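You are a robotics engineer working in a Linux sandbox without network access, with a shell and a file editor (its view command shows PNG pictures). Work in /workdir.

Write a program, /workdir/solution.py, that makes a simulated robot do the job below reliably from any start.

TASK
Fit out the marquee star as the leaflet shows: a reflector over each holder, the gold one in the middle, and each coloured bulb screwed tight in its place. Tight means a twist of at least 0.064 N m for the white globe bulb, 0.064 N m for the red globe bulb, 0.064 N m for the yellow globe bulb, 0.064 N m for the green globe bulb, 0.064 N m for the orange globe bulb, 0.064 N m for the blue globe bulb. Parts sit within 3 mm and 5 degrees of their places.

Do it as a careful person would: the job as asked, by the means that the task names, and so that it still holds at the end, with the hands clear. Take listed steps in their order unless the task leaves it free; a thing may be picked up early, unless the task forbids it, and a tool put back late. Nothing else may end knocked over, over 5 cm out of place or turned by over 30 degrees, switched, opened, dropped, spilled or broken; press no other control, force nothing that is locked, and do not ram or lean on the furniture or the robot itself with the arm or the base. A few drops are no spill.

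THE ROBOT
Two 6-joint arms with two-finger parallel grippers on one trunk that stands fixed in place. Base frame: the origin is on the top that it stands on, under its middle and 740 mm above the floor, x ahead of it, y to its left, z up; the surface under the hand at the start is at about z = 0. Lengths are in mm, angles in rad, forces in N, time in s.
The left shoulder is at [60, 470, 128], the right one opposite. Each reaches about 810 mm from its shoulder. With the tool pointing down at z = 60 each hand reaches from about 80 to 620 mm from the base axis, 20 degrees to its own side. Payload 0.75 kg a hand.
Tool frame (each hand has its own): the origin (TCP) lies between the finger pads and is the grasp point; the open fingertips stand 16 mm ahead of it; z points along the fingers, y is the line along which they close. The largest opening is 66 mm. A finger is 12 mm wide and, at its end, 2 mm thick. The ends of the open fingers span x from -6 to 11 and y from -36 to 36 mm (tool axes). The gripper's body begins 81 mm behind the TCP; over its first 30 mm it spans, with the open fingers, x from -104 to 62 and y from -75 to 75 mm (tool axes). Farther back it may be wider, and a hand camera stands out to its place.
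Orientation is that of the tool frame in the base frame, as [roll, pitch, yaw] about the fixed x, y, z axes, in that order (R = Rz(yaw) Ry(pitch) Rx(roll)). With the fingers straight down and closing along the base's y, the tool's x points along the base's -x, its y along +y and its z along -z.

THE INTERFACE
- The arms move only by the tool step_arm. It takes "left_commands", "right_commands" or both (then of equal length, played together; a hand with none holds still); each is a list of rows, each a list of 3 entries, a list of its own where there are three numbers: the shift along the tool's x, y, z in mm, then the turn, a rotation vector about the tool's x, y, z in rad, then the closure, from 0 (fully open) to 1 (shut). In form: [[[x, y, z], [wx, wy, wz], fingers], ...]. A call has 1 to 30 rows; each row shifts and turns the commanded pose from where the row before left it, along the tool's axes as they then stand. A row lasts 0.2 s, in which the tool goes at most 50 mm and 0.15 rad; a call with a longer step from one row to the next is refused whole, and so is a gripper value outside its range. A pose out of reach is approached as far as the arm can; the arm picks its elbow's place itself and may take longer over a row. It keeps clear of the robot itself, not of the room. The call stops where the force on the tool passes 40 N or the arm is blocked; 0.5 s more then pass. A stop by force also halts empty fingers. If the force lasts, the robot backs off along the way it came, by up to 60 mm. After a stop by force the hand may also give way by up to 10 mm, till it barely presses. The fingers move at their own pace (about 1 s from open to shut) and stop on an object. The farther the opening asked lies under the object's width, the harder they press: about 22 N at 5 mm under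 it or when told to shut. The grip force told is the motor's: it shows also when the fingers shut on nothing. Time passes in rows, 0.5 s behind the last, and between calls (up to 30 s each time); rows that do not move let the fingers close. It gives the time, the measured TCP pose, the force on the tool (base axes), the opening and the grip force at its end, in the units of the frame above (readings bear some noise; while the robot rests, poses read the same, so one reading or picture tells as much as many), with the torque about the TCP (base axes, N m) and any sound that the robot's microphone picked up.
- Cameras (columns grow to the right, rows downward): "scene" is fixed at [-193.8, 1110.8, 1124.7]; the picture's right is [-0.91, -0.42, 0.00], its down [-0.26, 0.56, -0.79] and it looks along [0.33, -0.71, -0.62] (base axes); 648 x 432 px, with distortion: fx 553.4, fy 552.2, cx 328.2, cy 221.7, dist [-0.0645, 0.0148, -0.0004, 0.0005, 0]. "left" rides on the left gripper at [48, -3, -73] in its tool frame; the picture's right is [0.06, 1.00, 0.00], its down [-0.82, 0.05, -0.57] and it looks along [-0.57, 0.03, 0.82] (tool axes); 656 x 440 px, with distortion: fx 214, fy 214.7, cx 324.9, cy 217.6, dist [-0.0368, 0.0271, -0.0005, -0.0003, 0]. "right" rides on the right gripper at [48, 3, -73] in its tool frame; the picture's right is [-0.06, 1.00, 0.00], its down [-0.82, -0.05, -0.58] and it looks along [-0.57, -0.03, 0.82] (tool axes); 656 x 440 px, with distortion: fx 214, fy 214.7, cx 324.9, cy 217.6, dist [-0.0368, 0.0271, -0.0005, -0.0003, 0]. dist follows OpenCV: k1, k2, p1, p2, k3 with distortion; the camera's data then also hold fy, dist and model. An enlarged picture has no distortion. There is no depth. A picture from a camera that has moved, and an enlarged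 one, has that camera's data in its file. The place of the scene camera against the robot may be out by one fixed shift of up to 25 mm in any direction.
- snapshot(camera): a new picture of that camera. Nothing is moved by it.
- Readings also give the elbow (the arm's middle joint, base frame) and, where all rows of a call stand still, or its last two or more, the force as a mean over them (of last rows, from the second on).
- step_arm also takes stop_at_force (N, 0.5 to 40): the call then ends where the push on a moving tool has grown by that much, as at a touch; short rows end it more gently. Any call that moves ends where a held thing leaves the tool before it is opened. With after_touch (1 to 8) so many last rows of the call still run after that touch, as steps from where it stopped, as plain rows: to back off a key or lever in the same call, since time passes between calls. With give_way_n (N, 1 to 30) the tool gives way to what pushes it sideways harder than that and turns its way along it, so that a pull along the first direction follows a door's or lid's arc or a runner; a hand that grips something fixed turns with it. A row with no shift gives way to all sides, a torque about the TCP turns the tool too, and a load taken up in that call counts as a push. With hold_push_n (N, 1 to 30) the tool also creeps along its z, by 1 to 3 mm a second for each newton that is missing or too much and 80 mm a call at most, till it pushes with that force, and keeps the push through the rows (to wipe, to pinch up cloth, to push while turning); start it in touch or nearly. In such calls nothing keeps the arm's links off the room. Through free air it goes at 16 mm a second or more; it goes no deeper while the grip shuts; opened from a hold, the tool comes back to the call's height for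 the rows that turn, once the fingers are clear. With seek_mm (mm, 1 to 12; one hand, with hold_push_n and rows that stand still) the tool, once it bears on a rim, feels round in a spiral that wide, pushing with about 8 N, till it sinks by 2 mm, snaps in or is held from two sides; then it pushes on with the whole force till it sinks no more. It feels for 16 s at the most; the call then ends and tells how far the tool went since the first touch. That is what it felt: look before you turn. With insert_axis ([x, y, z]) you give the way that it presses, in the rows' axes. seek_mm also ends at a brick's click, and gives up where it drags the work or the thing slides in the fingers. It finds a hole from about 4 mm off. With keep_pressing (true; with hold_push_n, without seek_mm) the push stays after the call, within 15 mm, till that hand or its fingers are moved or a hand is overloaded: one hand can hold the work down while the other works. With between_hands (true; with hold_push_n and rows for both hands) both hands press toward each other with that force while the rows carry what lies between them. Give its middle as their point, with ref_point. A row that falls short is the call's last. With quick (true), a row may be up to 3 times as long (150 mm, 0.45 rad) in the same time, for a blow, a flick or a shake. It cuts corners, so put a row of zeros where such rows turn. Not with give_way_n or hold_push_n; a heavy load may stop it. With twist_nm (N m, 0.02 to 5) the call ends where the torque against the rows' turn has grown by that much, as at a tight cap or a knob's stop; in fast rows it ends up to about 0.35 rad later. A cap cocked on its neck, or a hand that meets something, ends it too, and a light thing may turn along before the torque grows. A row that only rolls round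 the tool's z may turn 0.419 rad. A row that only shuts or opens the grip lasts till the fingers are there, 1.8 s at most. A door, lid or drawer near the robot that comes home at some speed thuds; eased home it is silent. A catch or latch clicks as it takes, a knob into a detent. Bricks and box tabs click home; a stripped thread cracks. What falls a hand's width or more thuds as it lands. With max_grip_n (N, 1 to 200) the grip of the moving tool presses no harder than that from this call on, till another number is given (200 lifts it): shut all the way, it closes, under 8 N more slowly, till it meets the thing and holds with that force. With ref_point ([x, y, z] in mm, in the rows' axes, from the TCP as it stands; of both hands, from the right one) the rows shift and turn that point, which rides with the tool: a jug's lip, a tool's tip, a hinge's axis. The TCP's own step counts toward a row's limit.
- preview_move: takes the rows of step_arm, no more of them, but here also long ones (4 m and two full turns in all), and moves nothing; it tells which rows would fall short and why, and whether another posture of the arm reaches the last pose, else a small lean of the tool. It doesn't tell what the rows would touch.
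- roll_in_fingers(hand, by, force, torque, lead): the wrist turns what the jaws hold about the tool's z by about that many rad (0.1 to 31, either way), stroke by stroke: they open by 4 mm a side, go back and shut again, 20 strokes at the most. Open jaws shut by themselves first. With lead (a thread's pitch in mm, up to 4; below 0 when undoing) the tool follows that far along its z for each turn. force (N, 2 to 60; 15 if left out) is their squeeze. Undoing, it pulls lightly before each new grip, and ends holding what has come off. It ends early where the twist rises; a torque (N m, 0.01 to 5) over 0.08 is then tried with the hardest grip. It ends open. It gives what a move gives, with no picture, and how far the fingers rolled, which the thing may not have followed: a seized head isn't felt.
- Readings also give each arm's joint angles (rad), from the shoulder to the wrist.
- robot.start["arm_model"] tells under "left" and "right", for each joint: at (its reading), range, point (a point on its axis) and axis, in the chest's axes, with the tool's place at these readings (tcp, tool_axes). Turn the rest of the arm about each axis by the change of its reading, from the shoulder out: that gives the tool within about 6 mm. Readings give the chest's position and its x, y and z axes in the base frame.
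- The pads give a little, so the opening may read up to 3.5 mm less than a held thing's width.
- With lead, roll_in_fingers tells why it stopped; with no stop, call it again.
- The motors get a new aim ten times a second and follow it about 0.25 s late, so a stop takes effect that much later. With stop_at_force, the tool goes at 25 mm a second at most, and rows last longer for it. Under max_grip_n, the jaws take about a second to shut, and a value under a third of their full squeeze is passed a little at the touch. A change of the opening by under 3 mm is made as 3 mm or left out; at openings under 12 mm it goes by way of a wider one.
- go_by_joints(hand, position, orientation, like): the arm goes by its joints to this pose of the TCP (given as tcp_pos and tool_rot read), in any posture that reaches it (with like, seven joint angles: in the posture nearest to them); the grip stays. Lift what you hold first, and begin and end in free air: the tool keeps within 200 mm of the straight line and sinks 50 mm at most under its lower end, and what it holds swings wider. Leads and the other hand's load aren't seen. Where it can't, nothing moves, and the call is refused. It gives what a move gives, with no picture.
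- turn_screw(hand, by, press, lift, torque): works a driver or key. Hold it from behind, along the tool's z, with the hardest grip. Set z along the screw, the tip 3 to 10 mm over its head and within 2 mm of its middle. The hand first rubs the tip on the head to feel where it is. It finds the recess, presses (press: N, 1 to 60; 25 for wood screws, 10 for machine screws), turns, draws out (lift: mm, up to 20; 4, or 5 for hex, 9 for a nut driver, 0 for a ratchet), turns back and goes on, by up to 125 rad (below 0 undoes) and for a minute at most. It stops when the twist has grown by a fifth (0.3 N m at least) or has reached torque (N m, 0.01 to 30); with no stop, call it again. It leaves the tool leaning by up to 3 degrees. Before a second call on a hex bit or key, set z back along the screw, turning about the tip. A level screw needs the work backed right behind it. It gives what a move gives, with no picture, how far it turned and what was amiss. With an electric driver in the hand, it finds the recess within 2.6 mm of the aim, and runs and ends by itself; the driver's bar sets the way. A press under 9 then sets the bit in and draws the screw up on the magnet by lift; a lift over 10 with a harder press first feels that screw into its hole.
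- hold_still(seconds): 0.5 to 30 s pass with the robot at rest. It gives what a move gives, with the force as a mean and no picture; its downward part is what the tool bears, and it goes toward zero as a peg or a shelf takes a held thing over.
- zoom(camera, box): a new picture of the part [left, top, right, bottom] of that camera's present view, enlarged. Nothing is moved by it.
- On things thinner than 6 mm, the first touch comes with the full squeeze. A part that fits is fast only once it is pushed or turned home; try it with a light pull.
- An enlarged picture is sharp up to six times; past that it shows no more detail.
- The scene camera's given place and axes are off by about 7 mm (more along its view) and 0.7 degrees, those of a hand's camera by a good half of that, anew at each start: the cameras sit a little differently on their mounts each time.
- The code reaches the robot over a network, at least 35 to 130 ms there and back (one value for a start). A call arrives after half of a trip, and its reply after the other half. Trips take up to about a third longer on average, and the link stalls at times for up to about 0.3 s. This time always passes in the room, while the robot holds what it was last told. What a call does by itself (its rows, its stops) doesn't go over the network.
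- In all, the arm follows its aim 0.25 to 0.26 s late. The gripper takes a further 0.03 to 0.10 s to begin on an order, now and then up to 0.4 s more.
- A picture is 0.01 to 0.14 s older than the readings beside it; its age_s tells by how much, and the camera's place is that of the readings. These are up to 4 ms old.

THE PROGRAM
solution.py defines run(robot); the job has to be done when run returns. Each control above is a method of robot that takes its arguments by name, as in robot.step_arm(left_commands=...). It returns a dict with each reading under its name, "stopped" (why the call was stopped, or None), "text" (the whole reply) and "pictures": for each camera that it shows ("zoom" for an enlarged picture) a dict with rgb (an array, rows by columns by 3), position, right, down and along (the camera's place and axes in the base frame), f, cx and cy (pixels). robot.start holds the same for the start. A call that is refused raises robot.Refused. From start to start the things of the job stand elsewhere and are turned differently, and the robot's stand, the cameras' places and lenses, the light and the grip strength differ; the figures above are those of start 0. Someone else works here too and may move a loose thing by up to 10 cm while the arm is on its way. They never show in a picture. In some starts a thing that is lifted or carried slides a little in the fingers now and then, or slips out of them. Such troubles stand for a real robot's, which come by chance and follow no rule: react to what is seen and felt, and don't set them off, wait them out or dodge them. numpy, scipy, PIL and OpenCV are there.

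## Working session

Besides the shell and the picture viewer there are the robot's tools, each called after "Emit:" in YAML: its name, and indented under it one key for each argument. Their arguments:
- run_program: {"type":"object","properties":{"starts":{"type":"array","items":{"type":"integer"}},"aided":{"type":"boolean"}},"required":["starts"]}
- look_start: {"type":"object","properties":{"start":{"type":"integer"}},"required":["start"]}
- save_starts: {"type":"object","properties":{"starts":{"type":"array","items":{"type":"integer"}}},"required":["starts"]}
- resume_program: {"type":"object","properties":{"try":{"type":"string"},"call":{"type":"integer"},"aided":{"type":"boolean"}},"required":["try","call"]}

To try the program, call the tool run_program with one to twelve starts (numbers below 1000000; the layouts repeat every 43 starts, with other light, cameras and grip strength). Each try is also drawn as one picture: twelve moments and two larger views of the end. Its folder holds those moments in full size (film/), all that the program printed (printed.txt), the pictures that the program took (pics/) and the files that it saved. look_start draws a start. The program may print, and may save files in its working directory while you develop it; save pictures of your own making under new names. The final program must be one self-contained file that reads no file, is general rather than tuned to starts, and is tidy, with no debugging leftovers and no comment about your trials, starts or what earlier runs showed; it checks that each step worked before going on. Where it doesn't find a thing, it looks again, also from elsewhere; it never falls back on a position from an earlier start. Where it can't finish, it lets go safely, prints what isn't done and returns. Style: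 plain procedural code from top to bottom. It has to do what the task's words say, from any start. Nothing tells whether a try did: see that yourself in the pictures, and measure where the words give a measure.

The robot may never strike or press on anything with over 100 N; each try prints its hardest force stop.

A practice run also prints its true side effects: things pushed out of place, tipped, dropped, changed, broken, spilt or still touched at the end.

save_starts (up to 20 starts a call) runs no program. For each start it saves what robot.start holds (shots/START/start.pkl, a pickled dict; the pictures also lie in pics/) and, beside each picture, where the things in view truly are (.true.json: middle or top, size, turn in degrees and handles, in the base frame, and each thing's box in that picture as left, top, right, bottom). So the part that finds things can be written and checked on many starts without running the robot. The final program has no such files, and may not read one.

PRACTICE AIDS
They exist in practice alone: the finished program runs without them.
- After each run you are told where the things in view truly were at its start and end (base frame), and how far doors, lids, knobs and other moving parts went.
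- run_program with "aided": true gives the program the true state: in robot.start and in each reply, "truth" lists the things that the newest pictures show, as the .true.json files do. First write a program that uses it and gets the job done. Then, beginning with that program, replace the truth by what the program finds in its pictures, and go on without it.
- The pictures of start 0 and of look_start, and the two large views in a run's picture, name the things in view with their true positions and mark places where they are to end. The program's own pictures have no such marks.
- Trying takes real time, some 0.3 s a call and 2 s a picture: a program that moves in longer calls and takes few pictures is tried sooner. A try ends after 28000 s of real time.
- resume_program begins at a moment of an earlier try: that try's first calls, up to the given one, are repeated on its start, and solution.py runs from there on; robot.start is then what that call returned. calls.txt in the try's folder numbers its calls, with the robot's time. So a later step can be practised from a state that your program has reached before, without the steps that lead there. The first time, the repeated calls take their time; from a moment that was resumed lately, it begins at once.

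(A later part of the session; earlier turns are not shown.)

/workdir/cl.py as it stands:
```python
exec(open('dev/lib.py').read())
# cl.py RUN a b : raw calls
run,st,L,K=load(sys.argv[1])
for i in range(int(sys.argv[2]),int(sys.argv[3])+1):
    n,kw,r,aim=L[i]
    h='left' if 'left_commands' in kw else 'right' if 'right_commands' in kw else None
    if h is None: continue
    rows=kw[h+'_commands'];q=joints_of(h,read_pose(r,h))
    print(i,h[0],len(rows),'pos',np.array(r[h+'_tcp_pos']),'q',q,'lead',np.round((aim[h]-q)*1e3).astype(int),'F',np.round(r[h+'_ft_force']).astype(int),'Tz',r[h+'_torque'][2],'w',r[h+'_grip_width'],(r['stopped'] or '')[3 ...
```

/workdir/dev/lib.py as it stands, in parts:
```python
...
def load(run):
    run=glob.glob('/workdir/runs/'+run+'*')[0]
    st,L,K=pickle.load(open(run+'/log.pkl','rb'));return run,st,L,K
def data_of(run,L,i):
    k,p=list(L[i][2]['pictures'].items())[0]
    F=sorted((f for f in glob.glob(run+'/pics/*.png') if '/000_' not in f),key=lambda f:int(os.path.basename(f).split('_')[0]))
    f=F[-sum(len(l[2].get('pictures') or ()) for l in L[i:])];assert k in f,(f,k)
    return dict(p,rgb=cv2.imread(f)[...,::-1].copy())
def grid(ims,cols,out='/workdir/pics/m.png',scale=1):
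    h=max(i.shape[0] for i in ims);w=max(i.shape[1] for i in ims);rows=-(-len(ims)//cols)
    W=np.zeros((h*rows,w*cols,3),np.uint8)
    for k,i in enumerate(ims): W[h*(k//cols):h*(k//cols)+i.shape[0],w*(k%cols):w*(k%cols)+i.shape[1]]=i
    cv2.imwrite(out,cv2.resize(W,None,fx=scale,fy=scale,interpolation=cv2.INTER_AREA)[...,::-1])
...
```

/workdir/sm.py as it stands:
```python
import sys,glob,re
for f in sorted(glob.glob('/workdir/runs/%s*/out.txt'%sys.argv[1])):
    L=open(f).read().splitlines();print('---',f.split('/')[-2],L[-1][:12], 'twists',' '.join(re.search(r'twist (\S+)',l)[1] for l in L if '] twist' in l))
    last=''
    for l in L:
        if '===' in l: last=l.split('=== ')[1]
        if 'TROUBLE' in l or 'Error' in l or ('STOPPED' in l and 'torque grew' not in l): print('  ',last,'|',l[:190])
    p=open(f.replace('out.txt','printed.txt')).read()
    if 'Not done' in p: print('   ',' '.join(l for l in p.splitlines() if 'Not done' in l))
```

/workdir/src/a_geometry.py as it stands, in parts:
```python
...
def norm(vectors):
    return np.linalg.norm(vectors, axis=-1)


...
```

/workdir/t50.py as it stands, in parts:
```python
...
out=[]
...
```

```bash
cd /workdir; cat src/c_things.py
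```

```text
# ---------------------------------------------------------------- bulbs and reflectors

# A bulb's origin is the middle of its globe, and its cap points along -z.
GLOBE, COLLAR_END, CAP_END = 19.8, 23.9, 35.8
# The collar and the cap, each as the radii and depths of the circles that bound it.
COLLAR, CAP = np.array([[9.0, 18.5], [9.0, COLLAR_END]]), np.array([[5.85, 24.5], [5.85, 33.0], [4.0, CAP_END]])
# A reflector's origin is the middle of its rim, and its bowl opens along +z.
RIM_OUTER, RIM_INNER, BOWL_DEPTH = 25.0, 22.5, 17.0
# Radius and depth of the rim's two edges, the foot of the inner wall, the hole and the foot of the outer wall.
BOWL_CIRCLES = [(RIM_OUTER, 0), (RIM_INNER, 0), (RIM_INNER, 7.25), (10.5, 13.0), (RIM_OUTER, 9.3)]

BALL = np.concatenate([CIRCLE * np.cos(a) + Z * np.sin(a) for a in np.linspace(-1.4, 1.4, 8)])


def body_of(thing):
    """Convex clouds of points that cover a thing with a little to spare, in its own frame."""
    if thing['kind'] == 'bulb':
        return BALL * (GLOBE + 2.5), np.vstack([CIRCLE * 11 - Z * 20, CIRCLE * 8 - Z * (CAP_END + 1)])
    return (np.vstack([CIRCLE * (RIM_OUTER + 2) + Z * 2, CIRCLE * (RIM_OUTER + 2) - Z * BOWL_DEPTH]),)


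def limbs(centres, eye, radius=GLOBE, count=48):
    """The outlines of balls as the eye sees them."""
    distance, toward = norm(eye - centres)[:, None, None], unit(eye - centres)[:, None]
    across = unit(np.cross([0.6, 0.8, 0], toward))
    ring = heading(np.linspace(0, 2 * np.pi, count))
    ring = ring[:, :1] * across + ring[:, 1:2] * np.cross(toward, across)
    return centres[:, None] + radius * (ring * np.sqrt(np.abs(1 - (radius / distance) ** 2)) + toward * radius / distance)


def behind_globe(points, eye):
    sight = points - eye
    return norm(eye + sight * np.clip(-(sight @ eye) / (sight ** 2).sum(-1), 0, 1)[..., None]) < GLOBE + 0.4


def behind_collar(points, eye):
    crossing = points + (eye - points) * (-COLLAR_END - points[..., 2:]) / np.maximum(eye[2] - points[..., 2:], 1e-3)
    return (points[..., 2] < -COLLAR_END - 0.1) & (norm(crossing[..., :2]) < COLLAR[0, 0] + 0.3)


def stem_outline(eye):
    """The outline of a bulb's collar and cap for an eye in the bulb's frame; NaN where the bulb hides it."""
    facing, curves = np.arctan2(eye[1], eye[0]), []
    for circles in (COLLAR, CAP):
        (radius, top), (_, bottom) = circles[:2]
        half = np.arccos(radius / max(np.hypot(eye[0], eye[1]), radius))
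        left, right = radius * heading(facing + np.array([-half, half]))
        curves += list(lines(np.array([left - Z * top, right - Z * bottom]),
                             np.array([left - Z * bottom, right - Z * top]), 15))
        side, round_end = heading(facing + np.pi / 2), np.linspace(-1.25, 1.25, 15)[:, None]
        outwards = np.sin(round_end) * side + np.cos(round_end) * unit(np.cross(side, eye + Z * bottom))
        farthest = circles[(norm(outwards[:, :2])[:, None] * circles[:, 0] - outwards[:, 2:] * circles[:, 1]).argmax(1)]
        curves.append(unit(outwards * [1, 1, 0]) * farthest[:, :1] - Z * farthest[:, 1:])
    curves = np.array(curves)
    curves[behind_globe(curves, eye) | behind_collar(curves, eye)] = np.nan
    return curves


def bowl_outline(eye):
    """The circles that a reflector shows to an eye in its frame; NaN where its own wall hides them."""
    ring = heading(np.arctan2(eye[1], eye[0]) + np.linspace(0, 2 * np.pi, 36))
    curves = np.array([ring * radius - Z * depth for radius, depth in BOWL_CIRCLES])
    at_rim = norm(curves + (eye - curves) * (-curves[..., 2:] / np.maximum(eye[2] - curves[..., 2:], 1)))
    curves[2:4][at_rim[2:4] > RIM_INNER - 0.7] = np.nan
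    curves[4][at_rim[4] < RIM_OUTER + 0.7] = np.nan
    return curves


def outline(kind, pose, picture):
    """The edges that a thing at this pose shows in a picture, as entries for fit_edges."""
    camera = inverse(pose) @ picture['pose']
    eye = camera[:3, 3]
    curves = [limbs(np.zeros((1, 3)), eye), stem_outline(eye)] if kind == 'bulb' else [bowl_outline(eye)]
    return [(picture, any_edge, project(picture, points, camera)) for points in curves]


def fit_thing(kind, pose, picture, shift, tilt, reaches):
    """Refines a pose that is known to within shift (mm) and tilt (rad); also gives the counts of edge points."""
    def moved(x):
        return frame(x[:3]) @ pose @ frame(rotvec=np.r_[x[3:], 0])

    x, _, counts = fit_edges(lambda x: outline(kind, moved(x), picture), np.zeros(5),
                             np.diag([shift, shift, shift, tilt, tilt]) ** 2, reaches)
    return moved(x), counts


def slopes_of(image):
    """Which way the edges of an image run, as doubled angles; and their energy."""
    dx, dy = cv2.Sobel(image, -1, 1, 0) / 8, cv2.Sobel(image, -1, 0, 1) / 8
    return np.dstack([(dx * dx - dy * dy).sum(2), 2 * (dx * dy).sum(2)]), (dx * dx + dy * dy).sum(2)


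def grain(image, seen, blur):
    """The directions of an image's edges, spread out, weak and strong edges counting nearly alike."""
    doubled, energy = slopes_of(image)
    return cv2.GaussianBlur(np.float32(doubled * (seen / (energy + 25))[..., None]), (0, 0), blur)


def fine_grain(picture):
    """The directions of a picture's edges, kept sharp, down to faint ones."""
    doubled, energy = (cv2.GaussianBlur(part, (0, 0), 0.5 * picture['zoom']) for part in slopes_of(picture['rgb']))
    return doubled / (energy[..., None] + 10)


def alignment(directions, pixels):
    """For each point of curves, how well the curve runs along an edge there."""
    x, y = np.moveaxis(curve_normals(pixels), -1, 0)
    local = sample(directions, pixels)
    return local[..., 0] * (x * x - y * y) + local[..., 1] * 2 * x * y


def evidence(picture, pixels):
    """How well curves (..., curve, point, 2) run along the edges of a picture."""
    if 'grain' not in picture:
        picture['grain'] = grain(picture['rgb'], clear_view(picture), 1.3 * picture['zoom'])
    return np.nansum(alignment(picture['grain'], pixels), (-1, -2))


# Heights and tilts (degrees) at which a reflector comes to rest against something.
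LEANS_ON_BOARD, LEANS_ON_STAR = ((22.5, 25), (23, 32), (23, 41), (33, 27), (36, 45)), ((56, 12), (59, 27), (63, 16), (63, 40))


def likely_reflectors(picture, poses, shifts):
    """Of these poses of a reflector, each with the best of these shifts, the five that suit a picture's edges best."""
    rated = []
    for pose in poses:
        curves = carry(pose, bowl_outline(carry(inverse(pose), picture['pose'][:3, 3]))[:, ::2])
        score = evidence(picture, project(picture, curves + shifts[:, None, None]))
        rated.append((score.max(), frame(shifts[score.argmax()]) @ pose))
    return [pose for _, pose in sorted(rated, key=lambda entry: -entry[0])[:5]]


def search_reflector(picture, near, span):
    """The pose of a reflector that lies flat or leans near a point, and the share of its edges that were found."""
    floors, leans = ((FACE_Z, HOLDER_Z), LEANS_ON_STAR) if near[2] > 45 else ((0, MAT_Z), LEANS_ON_BOARD)
    lies = [(floor + BOWL_DEPTH, 0, 0) for floor in floors]
    lies += [(height, tilt * DEG, way * DEG) for height, tilt in leans for way in range(0, 360, 24)]
    poses = [frame([near[0], near[1], height], heading(way) * tilt) for height, tilt, way in lies]
    poses = [pose for pose in poses if angle_between(pose[:3, 2], picture['pose'][:3, 3] - near) < 68 * DEG] or poses
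    fits = [fit_thing('reflector', pose, picture, 3, 0.15, (4, 2.5, 1.5, 1, 1))
            for pose in likely_reflectors(picture, poses, spots_round(np.zeros(3), span, 2))]
    pose, counts = max(fits, key=lambda fit: fit[1][0, 0])
    return pose, counts[0, 0] / max(counts[0, 1], 60)


# Per bulb colour: the range of hue (degrees) and of saturation.
TINTS = {'white': (-180, 180, 0.0, 0.36), 'red': (-20, 11, 0.65, 1), 'orange': (13, 30, 0.79, 1),
         'yellow': (35, 65, 0.74, 1), 'green': (85, 175, 0.3, 1), 'blue': (-165, -110, 0.42, 1)}


def has_tint(rgb, colour):
    hsv = cv2.cvtColor(np.float32(rgb).reshape(-1, 1, 3), cv2.COLOR_RGB2HSV).reshape(rgb.shape)
    hue = (hsv[..., 0] + 180) % 360 - 180
    low, high, least, most = TINTS[colour]
    return ((hue > low) & (hue < high) & (hsv[..., 1] >= least) & (hsv[..., 1] <= most)
            & (hsv[..., 2] > (105 if colour == 'white' else 45)))


def tint_at(picture, colour, pixels):
    if colour not in picture:
        picture[colour] = np.float32(has_tint(picture['rgb'], colour))
    return sample(picture[colour], pixels)


def tinted_share(picture, colour, centres, scales):
    """For each centre: the share of rings, scaled from a globe's outline, with that colour; and the share in view."""
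    rings = [limbs(centres, picture['pose'][:3, 3], GLOBE * scale, int(16 * scale) + 1)[:, 1:] for scale in scales]
    pixels = project(picture, np.concatenate(rings, 1))
    seen = in_view(picture, pixels)
    return (tint_at(picture, colour, pixels) * seen).sum(1) / np.maximum(seen.sum(1), 1), seen.mean(1)


def globe_likeness(picture, colour, centres):
    """For each centre: the share of a globe's disc with that colour, less the share of a ring round it."""
    inside, seen = tinted_share(picture, colour, centres, (0.35, 0.8))
    return np.where(seen > 0.5, inside - tinted_share(picture, colour, centres, (1.25,))[0], np.nan)


def spots_round(centre, span, step):
    return np.mgrid[-span:span + 0.1:step, -span:span + 0.1:step, :1].reshape(3, -1).T + centre


def sharp_edges(picture, plane, span):
    """The sights to sharp edges that run round a plane's origin at about a globe's radius, and their weights."""
    radii = np.arange(max(GLOBE - span, 5), GLOBE + span, 0.1)
    points = carry(plane, heading(np.arange(72) * 5 * DEG)[:, None] * radii[:, None])
    pixels = project(picture, points)
    dx, dy = (sample(cv2.Sobel(np.sqrt(picture['rgb']), -1, *order) / 8, pixels) for order in ((1, 0), (0, 1)))
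    outwards = unit(np.gradient(pixels, axis=1))
    slope = np.nan_to_num(norm(dx * outwards[..., :1] + dy * outwards[..., 1:]) * in_view(picture, pixels))
    sharpness = slope - 0.7 * ndimage.uniform_filter1d(slope, 25, axis=1)
    peaks = (slope == ndimage.maximum_filter1d(slope, 7, axis=1)) & (sharpness > 0.04)
    peaks &= sharpness >= np.sort(sharpness * peaks, 1)[:, -5:-4]
    return unit(points[peaks] - picture['pose'][:3, 3]), np.tanh(4 * sharpness[peaks])


def fit_globe(picture, colour, near, span, depth):
    """The centre of a globe near a point, and the share of its outline that was found.

    Any three sights give a cone; the globe fills the one that most of the other sights lie on."""
    eye = picture['pose'][:3, 3]
    plane = frame(near) @ swing(Z, eye - near)
    sights, weights = sharp_edges(picture, plane, span)
    if len(sights) < 10:
        return near, 0
    a, b, c = sights[np.random.default_rng(0).choice(len(sights), (3, 20000), p=weights / weights.sum())]
    axes = unit(np.cross(b - a, c - a))
    cosines = (axes * a).sum(1)
    distances = GLOBE * np.sign(cosines) / np.sqrt(np.maximum(1 - cosines ** 2, 1e-6))
    spots = carry(inverse(plane), eye + axes * distances[:, None])
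    close = (norm(spots[:, :2]) < span) & (np.abs(spots[:, 2]) < depth)
    if not close.any():
        return near, 0
    gaps = (sights @ axes[close].T - cosines[close]) * distances[close] ** 2 / GLOBE
    support = weights @ np.exp(-(gaps / 0.22) ** 2)
    best = np.argsort(-support)[:200]
    spots = spots[close][best]
    start = spots[(support[best] + 8 * np.nan_to_num(globe_likeness(picture, colour, carry(plane, spots)))).argmax()]
    x, _, counts = fit_edges(lambda x: [(picture, any_edge, project(picture, limbs(carry(plane, x[None]), eye)))],
                             start, np.diag([1, 1, 4]) ** 2, (1.2, 1))
    return carry(plane, x), counts[0, 0] / max(counts[0, 1], 24)


def find_globe(picture, colour, near, depth=20, least_tint=0.15):
    """The centre of a globe that is at or close to a point of an enlarged picture; None if it is not there."""
    centre, share = fit_globe(picture, colour, near, 14, depth)
    tinted = tinted_share(picture, colour, centre[None], (0.35, 0.8))[0]
    return centre if share > 0.45 and tinted >= least_tint else None


def search_globe(pictures, colour, near, span=32):
    """The centre of a globe of that colour near a point, from a picture and its enlargement; None if there is none."""
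    centres = spots_round(near, span, 2)
    likeness = np.nan_to_num(globe_likeness(pictures[0], colour, centres))
    rough = fit_globe(pictures[1], colour, centres[likeness > likeness.max() - 0.04].mean(0), 16, 45)[0]
    return find_globe(pictures[1], colour, rough, 30)


def stem_scores(picture, centre, colour, axes):
    """For each axis, about how many mm of the outline of a bulb's collar and bare cap show in a picture."""
    eye = picture['pose'][:3, 3]
    sight, distance = frame(centre) @ swing(Z, eye - centre), norm(eye - centre)
    x, y, z = (axes @ sight[:3, :3]).T
    angles, which = np.unique(np.round(np.arctan2(np.hypot(x, y), z) / DEG) * DEG, return_inverse=True)
    curves = np.array([carry(turn(Y, angle), stem_outline(carry(turn(Y, -angle), Z * distance))) for angle in angles])[which]
    turned = (curves[..., 0] + 1j * curves[..., 1]) * np.exp(1j * np.arctan2(y, x))[:, None, None]
    pixels = project(picture, carry(sight, np.stack([turned.real, turned.imag, curves[..., 2]], -1)))
    scale = picture['f'][0] / distance
    fit = alignment(fine_grain(picture), pixels) - 0.12
    fit[:, 3:] -= 1.3 * tint_at(picture, colour, pixels - 0.8 * scale * curve_normals(pixels))[:, 3:] * (colour != 'white')
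    return np.nansum(fit * in_view(picture, pixels) * norm(np.gradient(pixels, axis=-2)), (1, 2)) / scale


def search_axis(pictures, centres, colour, axes, doubts=0):
    """The pose of a bulb, with one of these axes, whose globe each picture shows at its centre; and the stem's score."""
    scores = sum(stem_scores(picture, centre, colour, axes) for picture, centre in zip(pictures, centres))
    best = (scores - doubts).argmax()
    pose = frame(centres[-1]) @ swing(Z, axes[best])
    return fit_thing('bulb', pose, pictures[-1], 0.5, 0.02, (1.5, 1))[0], scores[best]


def axes_between(least, most, spacing=1.5 * DEG):
    """Directions whose tilt from upright lies between two angles."""
    return np.vstack([heading(np.linspace(0, 2 * np.pi, int(2 * np.pi * np.sin(tilt) / spacing) + 1, endpoint=False))
                      * np.sin(tilt) + Z * np.cos(tilt) for tilt in np.arange(least, most, spacing)])
```

```bash
cd /workdir; python3 sm.py 030 | cut -c1-220; cat f.sh; cat t70.py; ls runs | tail -12
```

```text
--- 030_start11 [988 1042] = twists 0.30 0.32 0.21 0.20 0.19 0.24
--- 030_start13 [1087 1163]  twists 0.24 0.38 0.25 0.30 0.18 0.27
   fit_bulb 4 | [793 832] TROUBLE fit_bulb the bulb has turned in the fingers
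--- 030_start17 [942 998] == twists 0.34 0.27 0.38 0.45 0.33 0.31
   fit_reflector 0 | [63 70] TROUBLE fit_reflector the part is no longer where it was
--- 030_start19 [1669 1749]  twists 0.20 0.20 0.32 0.17 0.17
   fit_bulb 0 | [244 247] TROUBLE fit_bulb the fingers did not close on the part
   fit_bulb 0 | [307 342] TROUBLE fit_bulb the part has slipped out
   fit_bulb 3 | [436 496] TROUBLE fit_bulb the bulb has turned in the fingers
   fit_bulb 4 | [608 689] TROUBLE fit_bulb the part has slipped out
   fit_bulb 1 | [788 936] TROUBLE fit_bulb the fingers did not close on the part
   fit_bulb 0 | [1120 1382] TROUBLE fit_bulb the reflector has left its holder
   fit_reflector 0 | [1474 1589] TROUBLE fit_reflector the part is no longer where it was
   fit_reflector 0 | [1667 1746] TROUBLE fit_reflector the part is no longer where it was
    Not done: the reflector for the white bulb. Not done: the white bulb.
--- 030_start20 [1066 1178]  twists 0.42 0.45 0.22 0.28 0.20 0.19
--- 030_start21 [955 1068] = twists 0.33 0.24 0.19 0.24 0.22 0.22
--- 030_start22 [1141 1301]  twists 0.19 0.28 0.22 0.22 0.47 0.29
   fit_bulb 2 | [641 704] TROUBLE fit_bulb the bulb does not stand in its holder
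   fit_bulb 2 | [644 710] TROUBLE fit_bulb the bulb is no longer where it was
   fit_bulb 3 | [651 720] TROUBLE fit_bulb the bulb is no longer where it was
   fit_bulb 5 | [879 1002] TROUBLE fit_bulb the bulb does not stand in its holder
--- 030_start23 [1104 1334]  twists 0.24 0.21 0.42 0.32 0.31 0.32
   fit_bulb 3 | [571 676] TROUBLE fit_bulb the bulb could not be taken by a grip that fits it
--- 030_start4 [32 41] ===  twists 
   get_bearings | [31 39] TROUBLE get_bearings the star was not found
    Not done: the reflector for the white bulb. Not done: the white bulb. Not done: the reflector for the red bulb. Not done: the red bulb. Not done: the reflector for the yellow bulb. Not done: the yellow bulb. Not done
--- 030_start5 [1220 1508]  twists 0.29 0.20 0.35 0.25 0.17 0.20
   fit_bulb 0 | [309 387] TROUBLE fit_bulb the bulb could not be taken by a grip that fits it
   fit_bulb 1 | [789 1007] TROUBLE fit_bulb the bulb could not be taken by a grip that fits it
#!/bin/bash
grep -vE "look|CHECKP|rings|ring |hover shift${4:+|$4}" runs/$1/out.txt | awk -F'[][ ]' -v a=$2 -v b=$3 '$2>=a && $2<=b' | sed -E 's/(\.[0-9])[0-9]+/\1/g; s/^\[([0-9]+) [0-9]+\]/\1/; s/T \[[^]]*\]//' | tr -s ' ' | cut -c1-110
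import glob,re,numpy as np
R=[]
for run in sorted(glob.glob('runs/02[2-9]*')+glob.glob('runs/03*')+glob.glob('runs/04*')):
    try: T=open(run+'/out.txt').read().split('\n')
    except: continue
    for i,l in enumerate(T):
        if 'set in:' in l:
            nxt=[x for x in T[i+1:i+8] if 'look' not in x][:1]
            if nxt and ('globe on' in nxt[0] or 'TROUBLE' in nxt[0]):
                v=[float(x) for x in re.findall(r'-?\d+\.\d*',l.split('globe')[1])];t=float(T[i-1].split('tilt')[1])
                R.append((t,np.hypot(*v[:2]),v[2],np.hypot(*v[3:5]),run[5:],l.split()[0][1:],nxt[0].split(']',1)[1][:40]))
print(len(R),'tilt pct',np.percentile([r[0] for r in R],[10,50,90]),'height',np.percentile([r[2] for r in R],[10,50,90]))
for r in sorted(R,reverse=True)[:12]+[r for r in R if 'TROUBLE' in r[6]]: print('%.1f off %.1f h %.1f tip %.1f'%r[:4],*r[4:])
029_start4
029_start7
030_start11
030_start13
030_start17
030_start19
030_start20
030_start21
030_start22
030_start23
030_start4
030_start5
```

```bash
cd /workdir; ./f.sh 030_start22 610 700 | cut -c1-200
```

```text
610 globe on [ 142.7 -389.6 -20.7]
613 lies [ 521.1 -362.4 31.4] tilt 88 way -69 score 57
613 planned right [-35.4 16.5 -41.9 ] lean 45 58.0
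617 refit 616 score 29 turned 2.2
618 at part tcp [ 520.6 -362.4 32.3] miss [ 0.3 0.2 -1.7 ] F [ 2.8 -0.4 2.4] w 57.7 0.1 
622 refit 621 score 33 turned 1.4
622 grip [ 1.5 -0.1 0.8] [-33.5 18.9 -42.4] tilt 88.2
625 refit 624 score 29 turned 0.1
625 grip [ 1.5 -0.1 0.9] [-33.6 18.8 -42.3] tilt 1.3
625 line up [ -1.2 -3.7 -22.9 ] aside 1.9
628 refit 627 score 23 turned 1.5
628 grip [ 1.5 -0.2 0.9] [-32.7 18.0 -43.3] tilt 1.5
628 line up [-1.3 1.4 -7.0] aside 2.4
631 refit 630 score 23 turned 1.1
631 grip [ 1.5 -0.2 0.8] [-33.4 18.5 -42.6] tilt 0.2
631 line up [ 0.1 -0.2 -4.7] aside 0.6
634 refit 633 score 26 turned 0.3
634 grip [ 1.3 -0.2 1.2] [-33.1 18.6 -42.8] tilt 0.7
634 set in: globe [-0.3 -0.7 34.0] tip [-0.1 -1.1 -1.7]
641 TROUBLE fit_bulb the bulb does not stand in its holder
641 === fit_bulb 2
644 TROUBLE fit_bulb the bulb is no longer where it was
644 === fit_bulb 3
648 refit 647 [125 134] 2
648 seated 3 [-0.1 -0.2 1.7] 0.0
651 TROUBLE fit_bulb the bulb is no longer where it was
652 === fit_bulb 3
671 spotted yellow [107.3 117.1 20. ] 0.6
671 spotted green [ 488.9 -138.5 31. ] 0.6
671 spotted blue [ 245.9 -448.1 20. ] 0.5
674 refit 673 [120 132] 2
674 seated 3 [-0.1 -0.8 1.6] 0.1
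677 globe on [ 204.8 -140.2 -21.0]
680 lies [ 491.1 -142.8 30.4 ] tilt 129 way -27 score 58
680 planned right [-36.8 33.2 28.6] lean 20 58.0
684 refit 683 score 23 turned 1.2
686 at part tcp [ 491.9 -142.7 29.7] miss [-1.1 0.0 -0.4 ] F [ 7.7 6. -1. ] w 57.7 0.1 
690 refit 689 score 26 turned 2.4
690 grip [2.9 0.1 4.2] [-37.9 31.8 28.7] tilt 129.6
690 turning cost 3.6 7
694 put down tcp [ 480.2 -209.8 30.9] miss [ 2. -0.6 0.0] F [-3. -1.6 5.5] w 37.5 5.8 
699 globe on [ 187.3 -215.4 -19.9]
```

```bash
cd /workdir; python3 cl.py 030_start22 631 642 | cut -c1-330; cat v1.py; python3 v1.py 030_start22 3 0.6 630 633 639 640 642 643
```

```text
631 r 1 pos [372.2  33.5  89.4] q [ 1.23  0.89  0.97 -0.78  1.08  1.98] lead [  1 -20  -4  -1   2  -4] F [1 2 3] Tz -0.09 w 37.7 
634 r 1 pos [371.5  32.7  84.7] q [ 1.23  0.89  0.97 -0.77  1.08  1.98] lead [ 1 -9 -3 -7 -2  0] F [-1 -7  0] Tz 0.16 w 51.8 
635 r 4 pos [370.5  31.4 126.1] q [ 1.23  0.85  0.91 -0.74  1.16  1.9 ] lead [ -1  37  55 -36 -80  78] F [ 0 -1 -4] Tz 0.12 w 51.8 
636 r 15 pos [ 273.5 -341.2  226.4] q [ 0.55 -0.28  1.84 -0.    1.41  0.02] lead [ 680 1079 -951 -734 -244 1868] F [4 2 2] Tz 0.03 w 51.8 
637 l 1 pos [265.5 345.8 225.4] q [-0.53 -0.28  1.85 -0.02  1.45 -0.02] lead [ 10 -19  -2  -1   2  10] F [ 1 -1  2] Tz 0.02 w 53.1 
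638 l 22 pos [379.7  37.5 132.8] q [-0.93  0.78  0.84 -0.02  1.4  -2.79] lead [  409 -1077  1000     1    52  2776] F [-6  7 -1] Tz -0.01 w 53.1 
641 l 26 pos [370.8  42.7 158. ] q [-0.94  0.69  0.91 -0.02  1.38 -0.01] lead [    5    72   -62    -5    12 -2785] F [ 6 -8  1] Tz 0.01 w 53.1 
exec(open('dev/lib.py').read())
run,st,L,K=load(sys.argv[1]);cols=int(sys.argv[2]);sc=float(sys.argv[3]);ims=[]
for i in map(int,sys.argv[4:]):
    if i>=len(L) or not L[i][2].get('pictures'): print('no picture',i);continue
    im=data_of(run,L,i)['rgb'];cv2.putText(im,str(i),(5,25),0,.9,(0,255,0),2);ims.append(im)
grid(ims,cols,scale=sc)
```

View /workdir/pics/m.png

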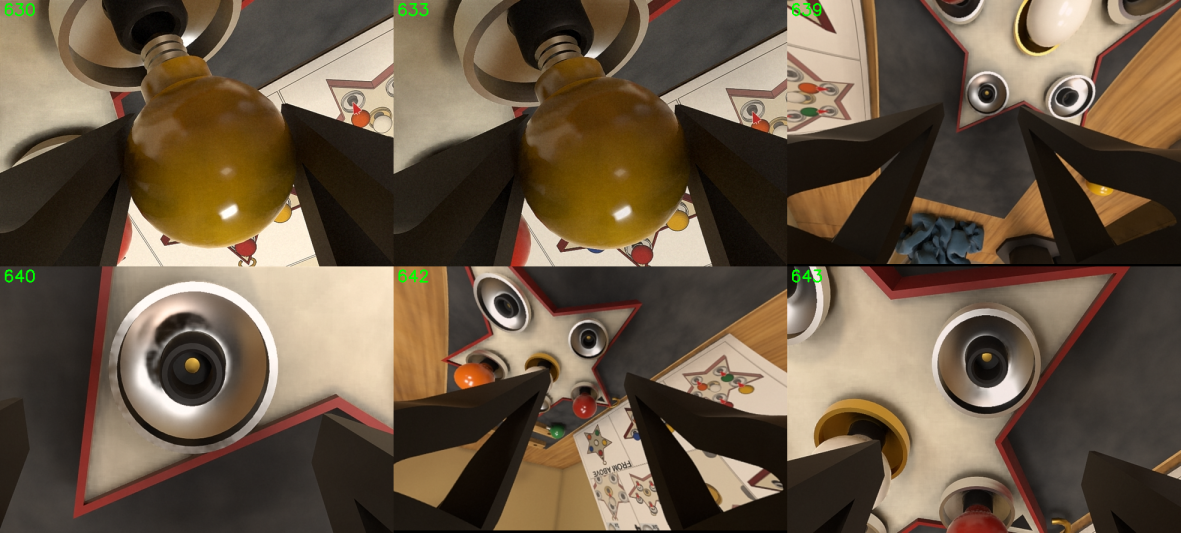

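```bash
cd /workdir; cat > t74.py <<'E'
import glob,re,numpy as np
R=[]
num=lambda s:[float(x) for x in re.findall(r'-?\d+\.\d*',s)]
for run in sorted(glob.glob('runs/02[7-9]*')+glob.glob('runs/03*')+glob.glob('runs/04*')):
    try: T=open(run+'/out.txt').read().split('\n')
    except: continue
    for i,l in enumerate(T):
        if 'set in:' in l:
            nxt=[x for x in T[i+1:i+8] if 'look' not in x][:1]
            if nxt and ('globe on' in nxt[0] or 'TROUBLE' in nxt[0]):
                v=num(l.split('globe')[1]);t=float(T[i-1].split('tilt')[1])
                # previous line up
                k=max(j for j in range(i) if 'line up' in T[j]); lu=num(T[k].split('line up')[1])
                n=sum('set in:' in x for x in T[k:i+1])
                g0=num(T[k-1].split('grip')[1])[:3]; g1=num(T[i-1].split('grip')[1])[:3]
                aft=num(nxt[0].split(']',1)[1]) if 'globe on' in nxt[0] else [np.nan]*3
                R.append((v[2],np.hypot(*v[3:5]),t,np.hypot(*v[:2]),-lu[2],n,np.linalg.norm(np.subtract(g1,g0)),aft[2],run[5:],l.split()[0][1:]))
print(len(R))
for r in sorted(R,reverse=True):
    if r[0]>33.2 or np.isnan(r[7]) or r[1]>1.2: print('h %.1f tip %.1f tilt %.1f off %.1f from %.1f n%d slid %.1f after %.1f'%r[:8],*r[8:])
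A=np.array([r[:8] for r in R]); print(np.nanpercentile(A,[5,25,50,75,95],axis=0).round(1))
E
python3 t74.py; ./f.sh 030_start22 860 880
```

```text
141
h 35.8 tip 1.2 tilt 0.4 off 1.4 from 6.2 n1 slid 1.3 after nan 030_start19 607
h 34.1 tip 1.1 tilt 0.7 off 0.8 from 4.7 n1 slid 0.5 after nan 030_start22 634
h 33.9 tip 0.3 tilt 1.7 off 0.8 from 2.5 n1 slid 0.3 after 33.5 030_start13 539
h 33.8 tip 0.8 tilt 2.4 off 0.9 from 9.1 n1 slid 0.2 after 32.9 028_start44 717
h 33.7 tip 0.6 tilt 1.8 off 0.6 from 7.8 n1 slid 0.4 after 33.3 030_start20 363
h 33.7 tip 0.7 tilt 4.6 off 2.4 from 4.2 n1 slid 3.5 after 33.7 027_start6 268
h 33.6 tip 0.3 tilt 1.5 off 0.7 from 3.6 n1 slid 0.1 after 33.5 030_start17 868
h 33.5 tip 0.8 tilt 2.2 off 0.7 from 4.8 n1 slid 0.3 after 32.8 030_start13 1008
h 33.3 tip 0.8 tilt 3.0 off 1.4 from 7.9 n1 slid 0.3 after nan 030_start22 873
h 33.2 tip 0.7 tilt 0.6 off 1.0 from 10.4 n1 slid 0.4 after 34.2 030_start22 728
h 33.2 tip 0.8 tilt 1.4 off 0.9 from 9.0 n1 slid 1.4 after 34.2 028_start9 286
h 33.2 tip 2.0 tilt 3.3 off 0.5 from 1.9 n1 slid 2.9 after 33.8 030_start13 845
h 33.0 tip 0.5 tilt 4.1 off 2.1 from 7.3 n1 slid 0.7 after nan 028_start15 833
h 32.8 tip 1.7 tilt 3.8 off 1.0 from 6.9 n1 slid 0.1 after 33.3 030_start11 748
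h 32.6 tip 1.7 tilt 3.2 off 0.7 from 5.6 n1 slid 0.4 after 33.5 028_start2 293
h 32.5 tip 2.4 tilt 3.0 off 0.9 from 4.2 n1 slid 0.2 after 33.0 030_start5 611
h 32.4 tip 1.5 tilt 2.7 off 0.1 from 4.3 n1 slid 1.5 after 33.2 030_start19 1048
h 32.4 tip 1.5 tilt 3.4 off 0.6 from 4.0 n1 slid 0.7 after 32.9 028_start7 840
h 32.4 tip 1.5 tilt 2.3 off 0.5 from 6.9 n1 slid 0.8 after 33.7 028_start9 883
h 32.3 tip 1.4 tilt 2.5 off 0.2 from 2.1 n1 slid 1.7 after 33.2 030_start20 868
h 32.3 tip 1.5 tilt 2.5 off 0.6 from 2.5 n1 slid 0.3 after 33.4 030_start21 746
h 32.3 tip 1.4 tilt 2.4 off 0.5 from 8.6 n1 slid 0.8 after 32.9 027_start0 691
h 32.3 tip 1.2 tilt 2.7 off 0.6 from 2.9 n1 slid 0.2 after 33.2 027_start6 627
h 32.3 tip 1.4 tilt 4.0 off 1.1 from 4.1 n1 slid 0.4 after 32.5 028_start12 502
h 32.2 tip 1.6 tilt 4.2 off 1.1 from 8.9 n1 slid 0.6 after 33.2 030_start13 665
h 32.1 tip 1.8 tilt 3.3 off 0.2 from 6.4 n1 slid 0.9 after 33.1 030_start23 275
h 32.0 tip 2.3 tilt 3.0 off 0.6 from 8.2 n1 slid 2.1 after 34.0 028_start2 807
h 31.9 tip 1.8 tilt 1.8 off 0.7 from 1.9 n1 slid 1.9 after 33.2 028_start9 609
h 31.9 tip 2.2 tilt 3.1 off 0.3 from 3.3 n1 slid 1.8 after 33.9 027_start16 863
h 31.7 tip 1.3 tilt 2.3 off 0.4 from 4.7 n1 slid 1.8 after 32.3 028_start12 748
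[[32.   0.1  0.5  0.2  1.7  1.   0.2 32.2]
 [32.3  0.4  0.7  0.4  3.3  1.   0.3 32.9]
 [32.5  0.6  1.2  0.6  4.7  1.   0.6 33.3]
 [32.8  0.8  2.1  0.8  6.7  1.   1.1 33.9]
 [33.5  1.7  3.3  1.2  9.   1.   1.9 34.5]]
861 refit 860 score 30 turned 1.1
861 grip [ 2.1 -0.1 1.7] [-34.8 -1.9 -45.4] tilt 0.9
861 line up [ 2.6 -1.8 -22.8] aside 4.8
864 refit 863 score 22 turned 3.2
864 grip [ 2.6 -0.0 1.2] [-32.2 -1.8 -47.3] tilt 3.0
864 line up [ 1.3 0.3 -6.8] aside 2.5
867 refit 866 score 22 turned 0.3
867 grip [ 2.6 -0.1 1.3 ] [-32.5 -1.9 -47.1] tilt 0.4
867 line up [-0.9 1.1 -6.8] aside 2.0
870 refit 869 score 24 turned 0.7
870 grip [ 2.6 -0.0 1.2] [-33.0 -1.8 -46.7] tilt 0.8
870 line up [-0.4 -0.0 -7.8] aside 0.9
873 refit 872 score 28 turned 1.5
873 grip [ 2.4 -0.1 1.4] [-34.2 -1.7 -45.8] tilt 3.0
873 set in: globe [ 0.1 1.3 33.3] tip [-0.7 -0.2 -2.4]
879 TROUBLE fit_bulb the bulb does not stand in its holder
879 === fit_bulb 5
```

```bash
cd /workdir; python3 cl.py 030_start22 869 880 | cut -c1-330; python3 cl.py 028_start15 829 838 | cut -c1-330; python3 - <<'E'
exec(open('dev/lib.py').read())
ims=[]
for rn,calls in (('030_start22',(872,877,878)),('028_start15',(832,838,839)),('030_start22',(727,)),('030_start13',(538,)),('030_start20',(362,))):
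    run,st,L,K=load(rn)
    for i in calls:
        try:
            im=data_of(run,L,i)['rgb'];cv2.putText(im,rn[-7:]+' '+str(i),(5,25),0,.9,(0,255,0),2);ims.append(im)
        except Exception as e: print(rn,i,e)
grid(ims,3,scale=0.7)
E
```

```text
870 r 1 pos [ 376.4 -121.1   87.7] q [ 0.63  0.47  1.62  0.69  0.83 -1.43] lead [  2 -32  -9  -4   1   5] F [-4 -2  2] Tz -0.04 w 38.0 
873 r 1 pos [ 376.8 -120.9   86.9] q [ 0.63  0.47  1.61  0.69  0.83 -1.43] lead [ 2 -5 -5 -2  0  0] F [1 0 0] Tz -0.06 w 51.8 
874 r 4 pos [ 376.3 -121.8  128. ] q [ 0.63  0.41  1.55  0.63  0.93 -1.33] lead [   4   55   58   60 -102  -96] F [ 0 -1 -3] Tz -0.11 w 51.8 
875 r 1 pos [ 376.4 -121.8  128.7] q [ 0.63  0.41  1.55  0.63  0.93 -1.33] lead [  4 -36 -13  -3  -4   9] F [ 0  1 -3] Tz -0.08 w 51.8 
876 r 24 pos [ 378.  -124.2  131.5] q [ 0.83  0.49  1.31 -0.01  1.17 -2.81] lead [-197 -114  222  636 -239 1487] F [-5 -5 -2] Tz 0.0 w 51.8 
879 r 26 pos [ 376.4 -121.4  154.1] q [ 0.84  0.58  1.09 -0.01  1.45  0.01] lead [   -1   -91   209    -1  -279 -2816] F [-6 -7 -3] Tz 0.01 w 51.8 
830 r 1 pos [ 377.  -122.2   84.1] q [ 0.67  0.44  1.65  0.6   0.73 -1.19] lead [  4 -29  -7  -4  -3   8] F [-3 -2  3] Tz 0.11 w 37.8 
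833 r 1 pos [ 376.6 -122.7   83.2] q [ 0.67  0.44  1.65  0.59  0.73 -1.19] lead [ 4 -2 -7 -1 -5  6] F [-1 -1  0] Tz -0.05 w 51.8 
834 r 4 pos [ 376.2 -123.6  123.4] q [ 0.67  0.38  1.6   0.52  0.83 -1.09] lead [   1   62   51   75 -101  -97] F [ 0  0 -4] Tz -0.05 w 51.8 
835 r 1 pos [ 376.6 -123.5  124.3] q [ 0.68  0.38  1.59  0.52  0.83 -1.08] lead [  1 -38 -17   0   9   7] F [ 1  0 -5] Tz -0.06 w 51.8 
836 r 26 pos [ 379.8 -125.8  131.7] q [ 0.84  0.51  1.29 -0.04  1.2  -2.8 ] lead [-160 -166  291  551 -368 1727] F [-2 -2  2] Tz -0.01 w 51.8 
028_start15 839 list index out of range
```

View /workdir/pics/m.png

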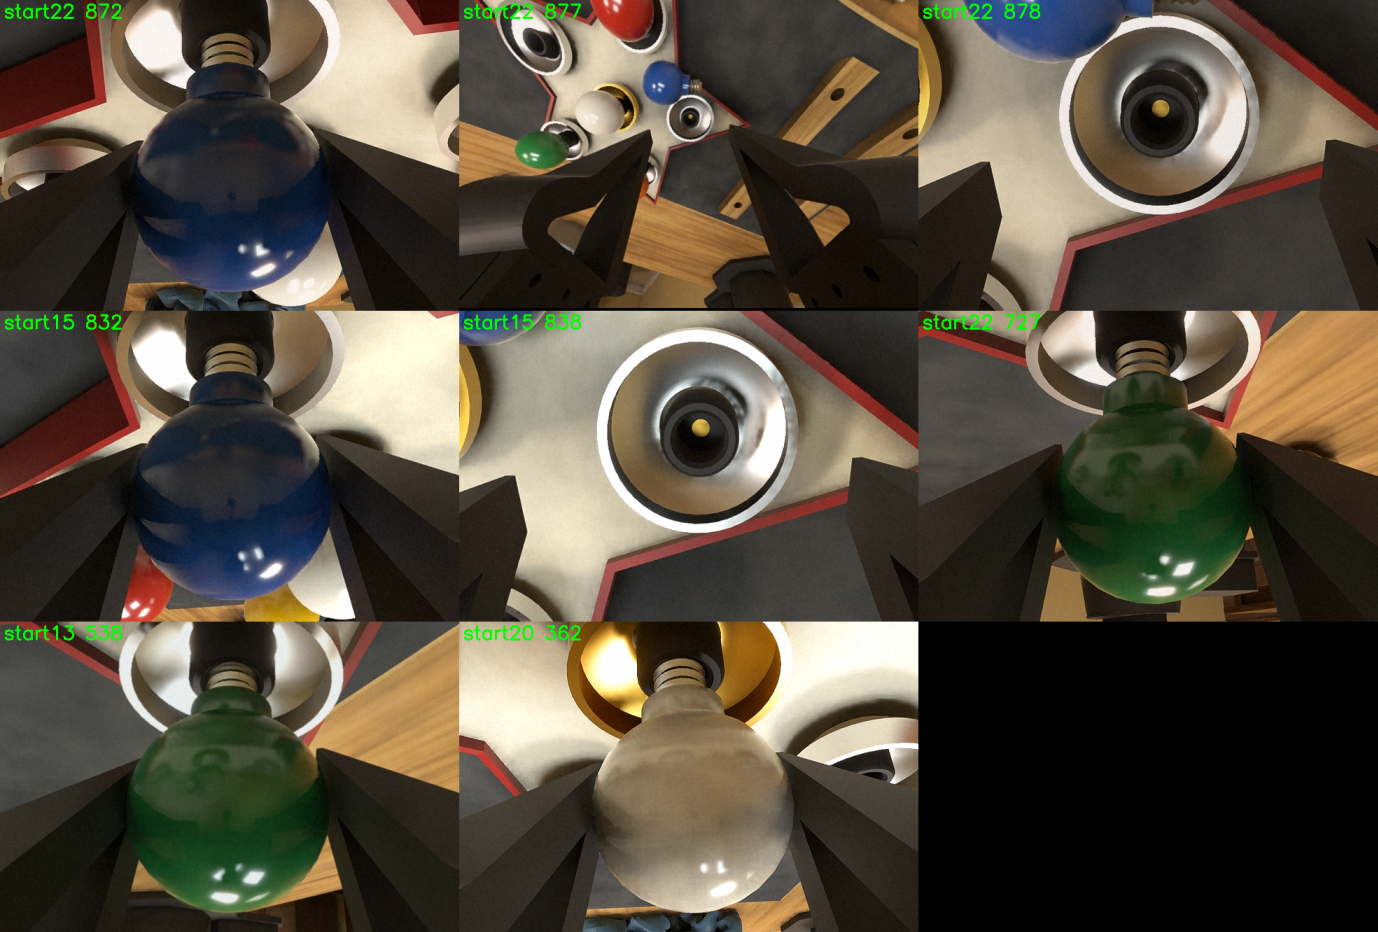

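```bash
cd /workdir; cat > t75.py <<'E'
import glob,re,numpy as np
num=lambda s:[float(x) for x in re.findall(r'-?\d+\.\d*',s)]
for run in sorted(glob.glob('runs/02[2-9]*')+glob.glob('runs/03*')+glob.glob('runs/04*')):
    try: T=[l for l in open(run+'/out.txt').read().split('\n') if 'look' not in l and 'refit' not in l]
    except: continue
    i=0
    while i<len(T):
        if 'set in:' in T[i]:
            seq=[];g0=np.array(num(T[i-3].split('grip')[1])[:3]) if 'grip' in T[i-3] else 0;c=T[i].split()[0][1:]
            while 'set in:' in T[i]:
                v=num(T[i].split('globe')[1]);g=np.array(num(T[i-1].split('grip')[1])[:3])
                seq.append('h%.1f tip%.1f off%.1f t%.0f s%.1f'%(v[2],np.hypot(*v[3:5]),np.hypot(*v[:2]),float(T[i-1].split('tilt')[1]),np.linalg.norm(g-g0)));g0=g
                i+=2
                if i>=len(T):break
            nx=T[i-1].split(']',1)[1][:22] if i-1<len(T) and ']' in T[i-1] else ''
            if len(seq)>1 or 'globe on' not in nx: print(run[5:],c,' | '.join(seq),'=>',nx)
        else: i+=1
E
python3 t75.py
```

```text
022_start0 390 h35.5 tip1.4 off1.3 t1 s0.1 =>  searched [23 27 24 28
022_start0 393 h39.1 tip2.0 off1.0 t2 s4.0 =>  TROUBLE fit_bulb the 
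022_start0 478 h37.0 tip1.5 off1.4 t0 s0.2 | h37.6 tip1.5 off1.6 t1 s3.2 | h37.1 tip2.0 off2.7 t2 s4.9 =>  TROUBLE fit_bulb the 
022_start0 567 h36.9 tip0.6 off0.7 t2 s0.0 =>  searched [33 35 29 36
022_start0 570 h37.1 tip0.6 off0.6 t1 s2.8 =>  TROUBLE fit_bulb the 
022_start0 634 h36.9 tip0.8 off1.3 t1 s0.1 =>  searched [29 32 18 24
022_start0 637 h37.1 tip0.9 off2.6 t3 s1.6 =>  STOPPED step_arm stop
022_start0 670 h35.7 tip1.8 off2.2 t1 s0.1 =>  searched [27 34 27 34
022_start0 673 h35.7 tip2.1 off3.0 t3 s2.2 =>  TROUBLE fit_bulb the 
022_start0 713 h35.6 tip3.6 off3.1 t1 s4.2 =>  searched [24 33 14 36
022_start0 727 h36.7 tip0.7 off1.0 t0 s4.3 =>  STOPPED step_arm stop
022_start14 505 h36.3 tip1.9 off1.0 t1 s0.2 | h36.6 tip1.5 off1.0 t2 s0.2 | h36.9 tip1.4 off1.4 t1 s0.8 =>  grip [2.63 0.01 1.08]
022_start14 520 h35.1 tip4.5 off2.6 t9 s2.3 =>  grip [1.14 0.07 2.03]
022_start14 564 h34.5 tip1.8 off1.8 t1 s0.0 | h34.0 tip1.7 off1.9 t1 s0.2 =>  globe on 574 [ 2.77 -
022_start14 717 h35.9 tip0.7 off2.0 t3 s0.5 =>  searched [21 35 24 40
022_start14 720 h33.0 tip3.5 off4.3 t3 s2.0 =>  searched [29 33 37 40
022_start14 733 h45.3 tip1.6 off1.5 t1 s0.1 | h32.7 tip2.1 off1.9 t2 s1.1 =>  globe on 741 [inf inf
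022_start17 365 h35.0 tip1.5 off1.4 t0 s0.1 =>  TROUBLE fit_bulb the 
022_start17 401 h42.8 tip0.5 off0.7 t0 s0.0 | h34.7 tip2.1 off1.7 t1 s0.0 =>  searched [31 33 30 40
022_start23 590 h46.0 tip2.8 off2.4 t1 s0.0 =>  grip [ 1.37 -0.01  1.
022_start23 822 h35.9 tip1.7 off2.0 t1 s2.5 =>  searched [31 32 12 29
022_start23 825 h36.2 tip2.4 off2.1 t2 s1.7 =>  TROUBLE fit_bulb the 
022_start4 447 h39.4 tip0.5 off0.3 t1 s0.0 | h38.0 tip1.7 off1.1 t1 s0.0 | h32.2 tip2.3 off2.2 t0 s2.0 =>  globe on 459 [-0.19 -
022_start5 346 h35.3 tip1.5 off2.0 t5 s3.4 =>  searched [28 29 14 22
023_start4 143 h35.7 tip0.9 off0.8 t1 s8.1 =>  searched [31 35  8 30
023_start4 146 h36.1 tip0.9 off0.9 t1 s6.6 =>  searched [28 33  7 12
023_start4 149 h35.6 tip1.3 off1.9 t2 s4.2 =>  searched [22 32 10 47
023_start4 164 h35.4 tip0.1 off0.9 t1 s6.7 =>  Traceback (most recen
024_start23 260 h32.0 tip3.3 off0.3 t5 s2.2 =>  grip [ 2.46 -0.05  0.
027_start16 596 h36.4 tip0.8 off0.6 t1 s0.0 | h32.1 tip0.1 off0.6 t1 s1.3 =>  globe on [-0.45  0.83
028_start10 675 h34.3 tip0.9 off0.8 t0 s0.1 | h32.0 tip1.1 off0.6 t1 s1.0 =>  globe on [-0.08  0.83
028_start15 833 h33.0 tip0.5 off2.1 t4 s0.7 =>  TROUBLE fit_bulb the 
028_start3 598 h34.3 tip0.5 off0.5 t1 s0.3 | h32.5 tip0.1 off0.2 t0 s0.3 =>  globe on [ 0.52  0.08
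028_start44 701 h34.5 tip1.3 off2.0 t4 s0.0 | h31.9 tip1.7 off8.7 t17 s10.2 =>  grip [ 6.91 -0.03 -3.
028_start44 835 h36.5 tip0.4 off0.4 t1 s0.1 | h32.6 tip1.0 off1.0 t3 s0.7 =>  globe on [-0.18  0.48
028_start9 270 h34.7 tip2.1 off5.0 t5 s4.0 | h34.5 tip2.5 off5.2 t4 s0.1 =>  grip [-2.34 -0.19  3.
030_start13 784 h35.7 tip1.3 off0.9 t1 s3.9 | h35.5 tip1.1 off1.3 t4 s3.3 | h35.3 tip1.6 off2.1 t5 s0.6 =>  grip [-1.9   0.17 -3.
030_start19 573 h36.4 tip7.4 off0.7 t12 s2.9 =>  grip [-2.19 -0.24 -1.
030_start19 593 h35.6 tip3.8 off4.9 t2 s6.1 =>  grip [-8.17 -0.27 -2.
030_start19 607 h35.8 tip1.2 off1.4 t0 s1.3 =>  TROUBLE fit_bulb the 
030_start20 480 h34.6 tip0.8 off0.4 t1 s0.0 | h32.4 tip0.6 off0.8 t2 s0.3 =>  globe on [-0.02 -0.16
030_start20 986 h34.5 tip1.5 off2.7 t6 s0.9 | h32.6 tip0.4 off3.0 t5 s0.3 | h32.6 tip0.1 off1.3 t2 s4.3 =>  globe on [ 0.   -0.03
030_start22 634 h34.1 tip1.1 off0.8 t1 s0.5 =>  TROUBLE fit_bulb the 
030_start22 873 h33.3 tip0.8 off1.4 t3 s0.3 =>  TROUBLE fit_bulb the 
030_start23 618 h34.7 tip0.7 off1.0 t3 s0.3 | h32.8 tip0.4 off0.8 t0 s0.4 =>  globe on [-0.05  0.14
```

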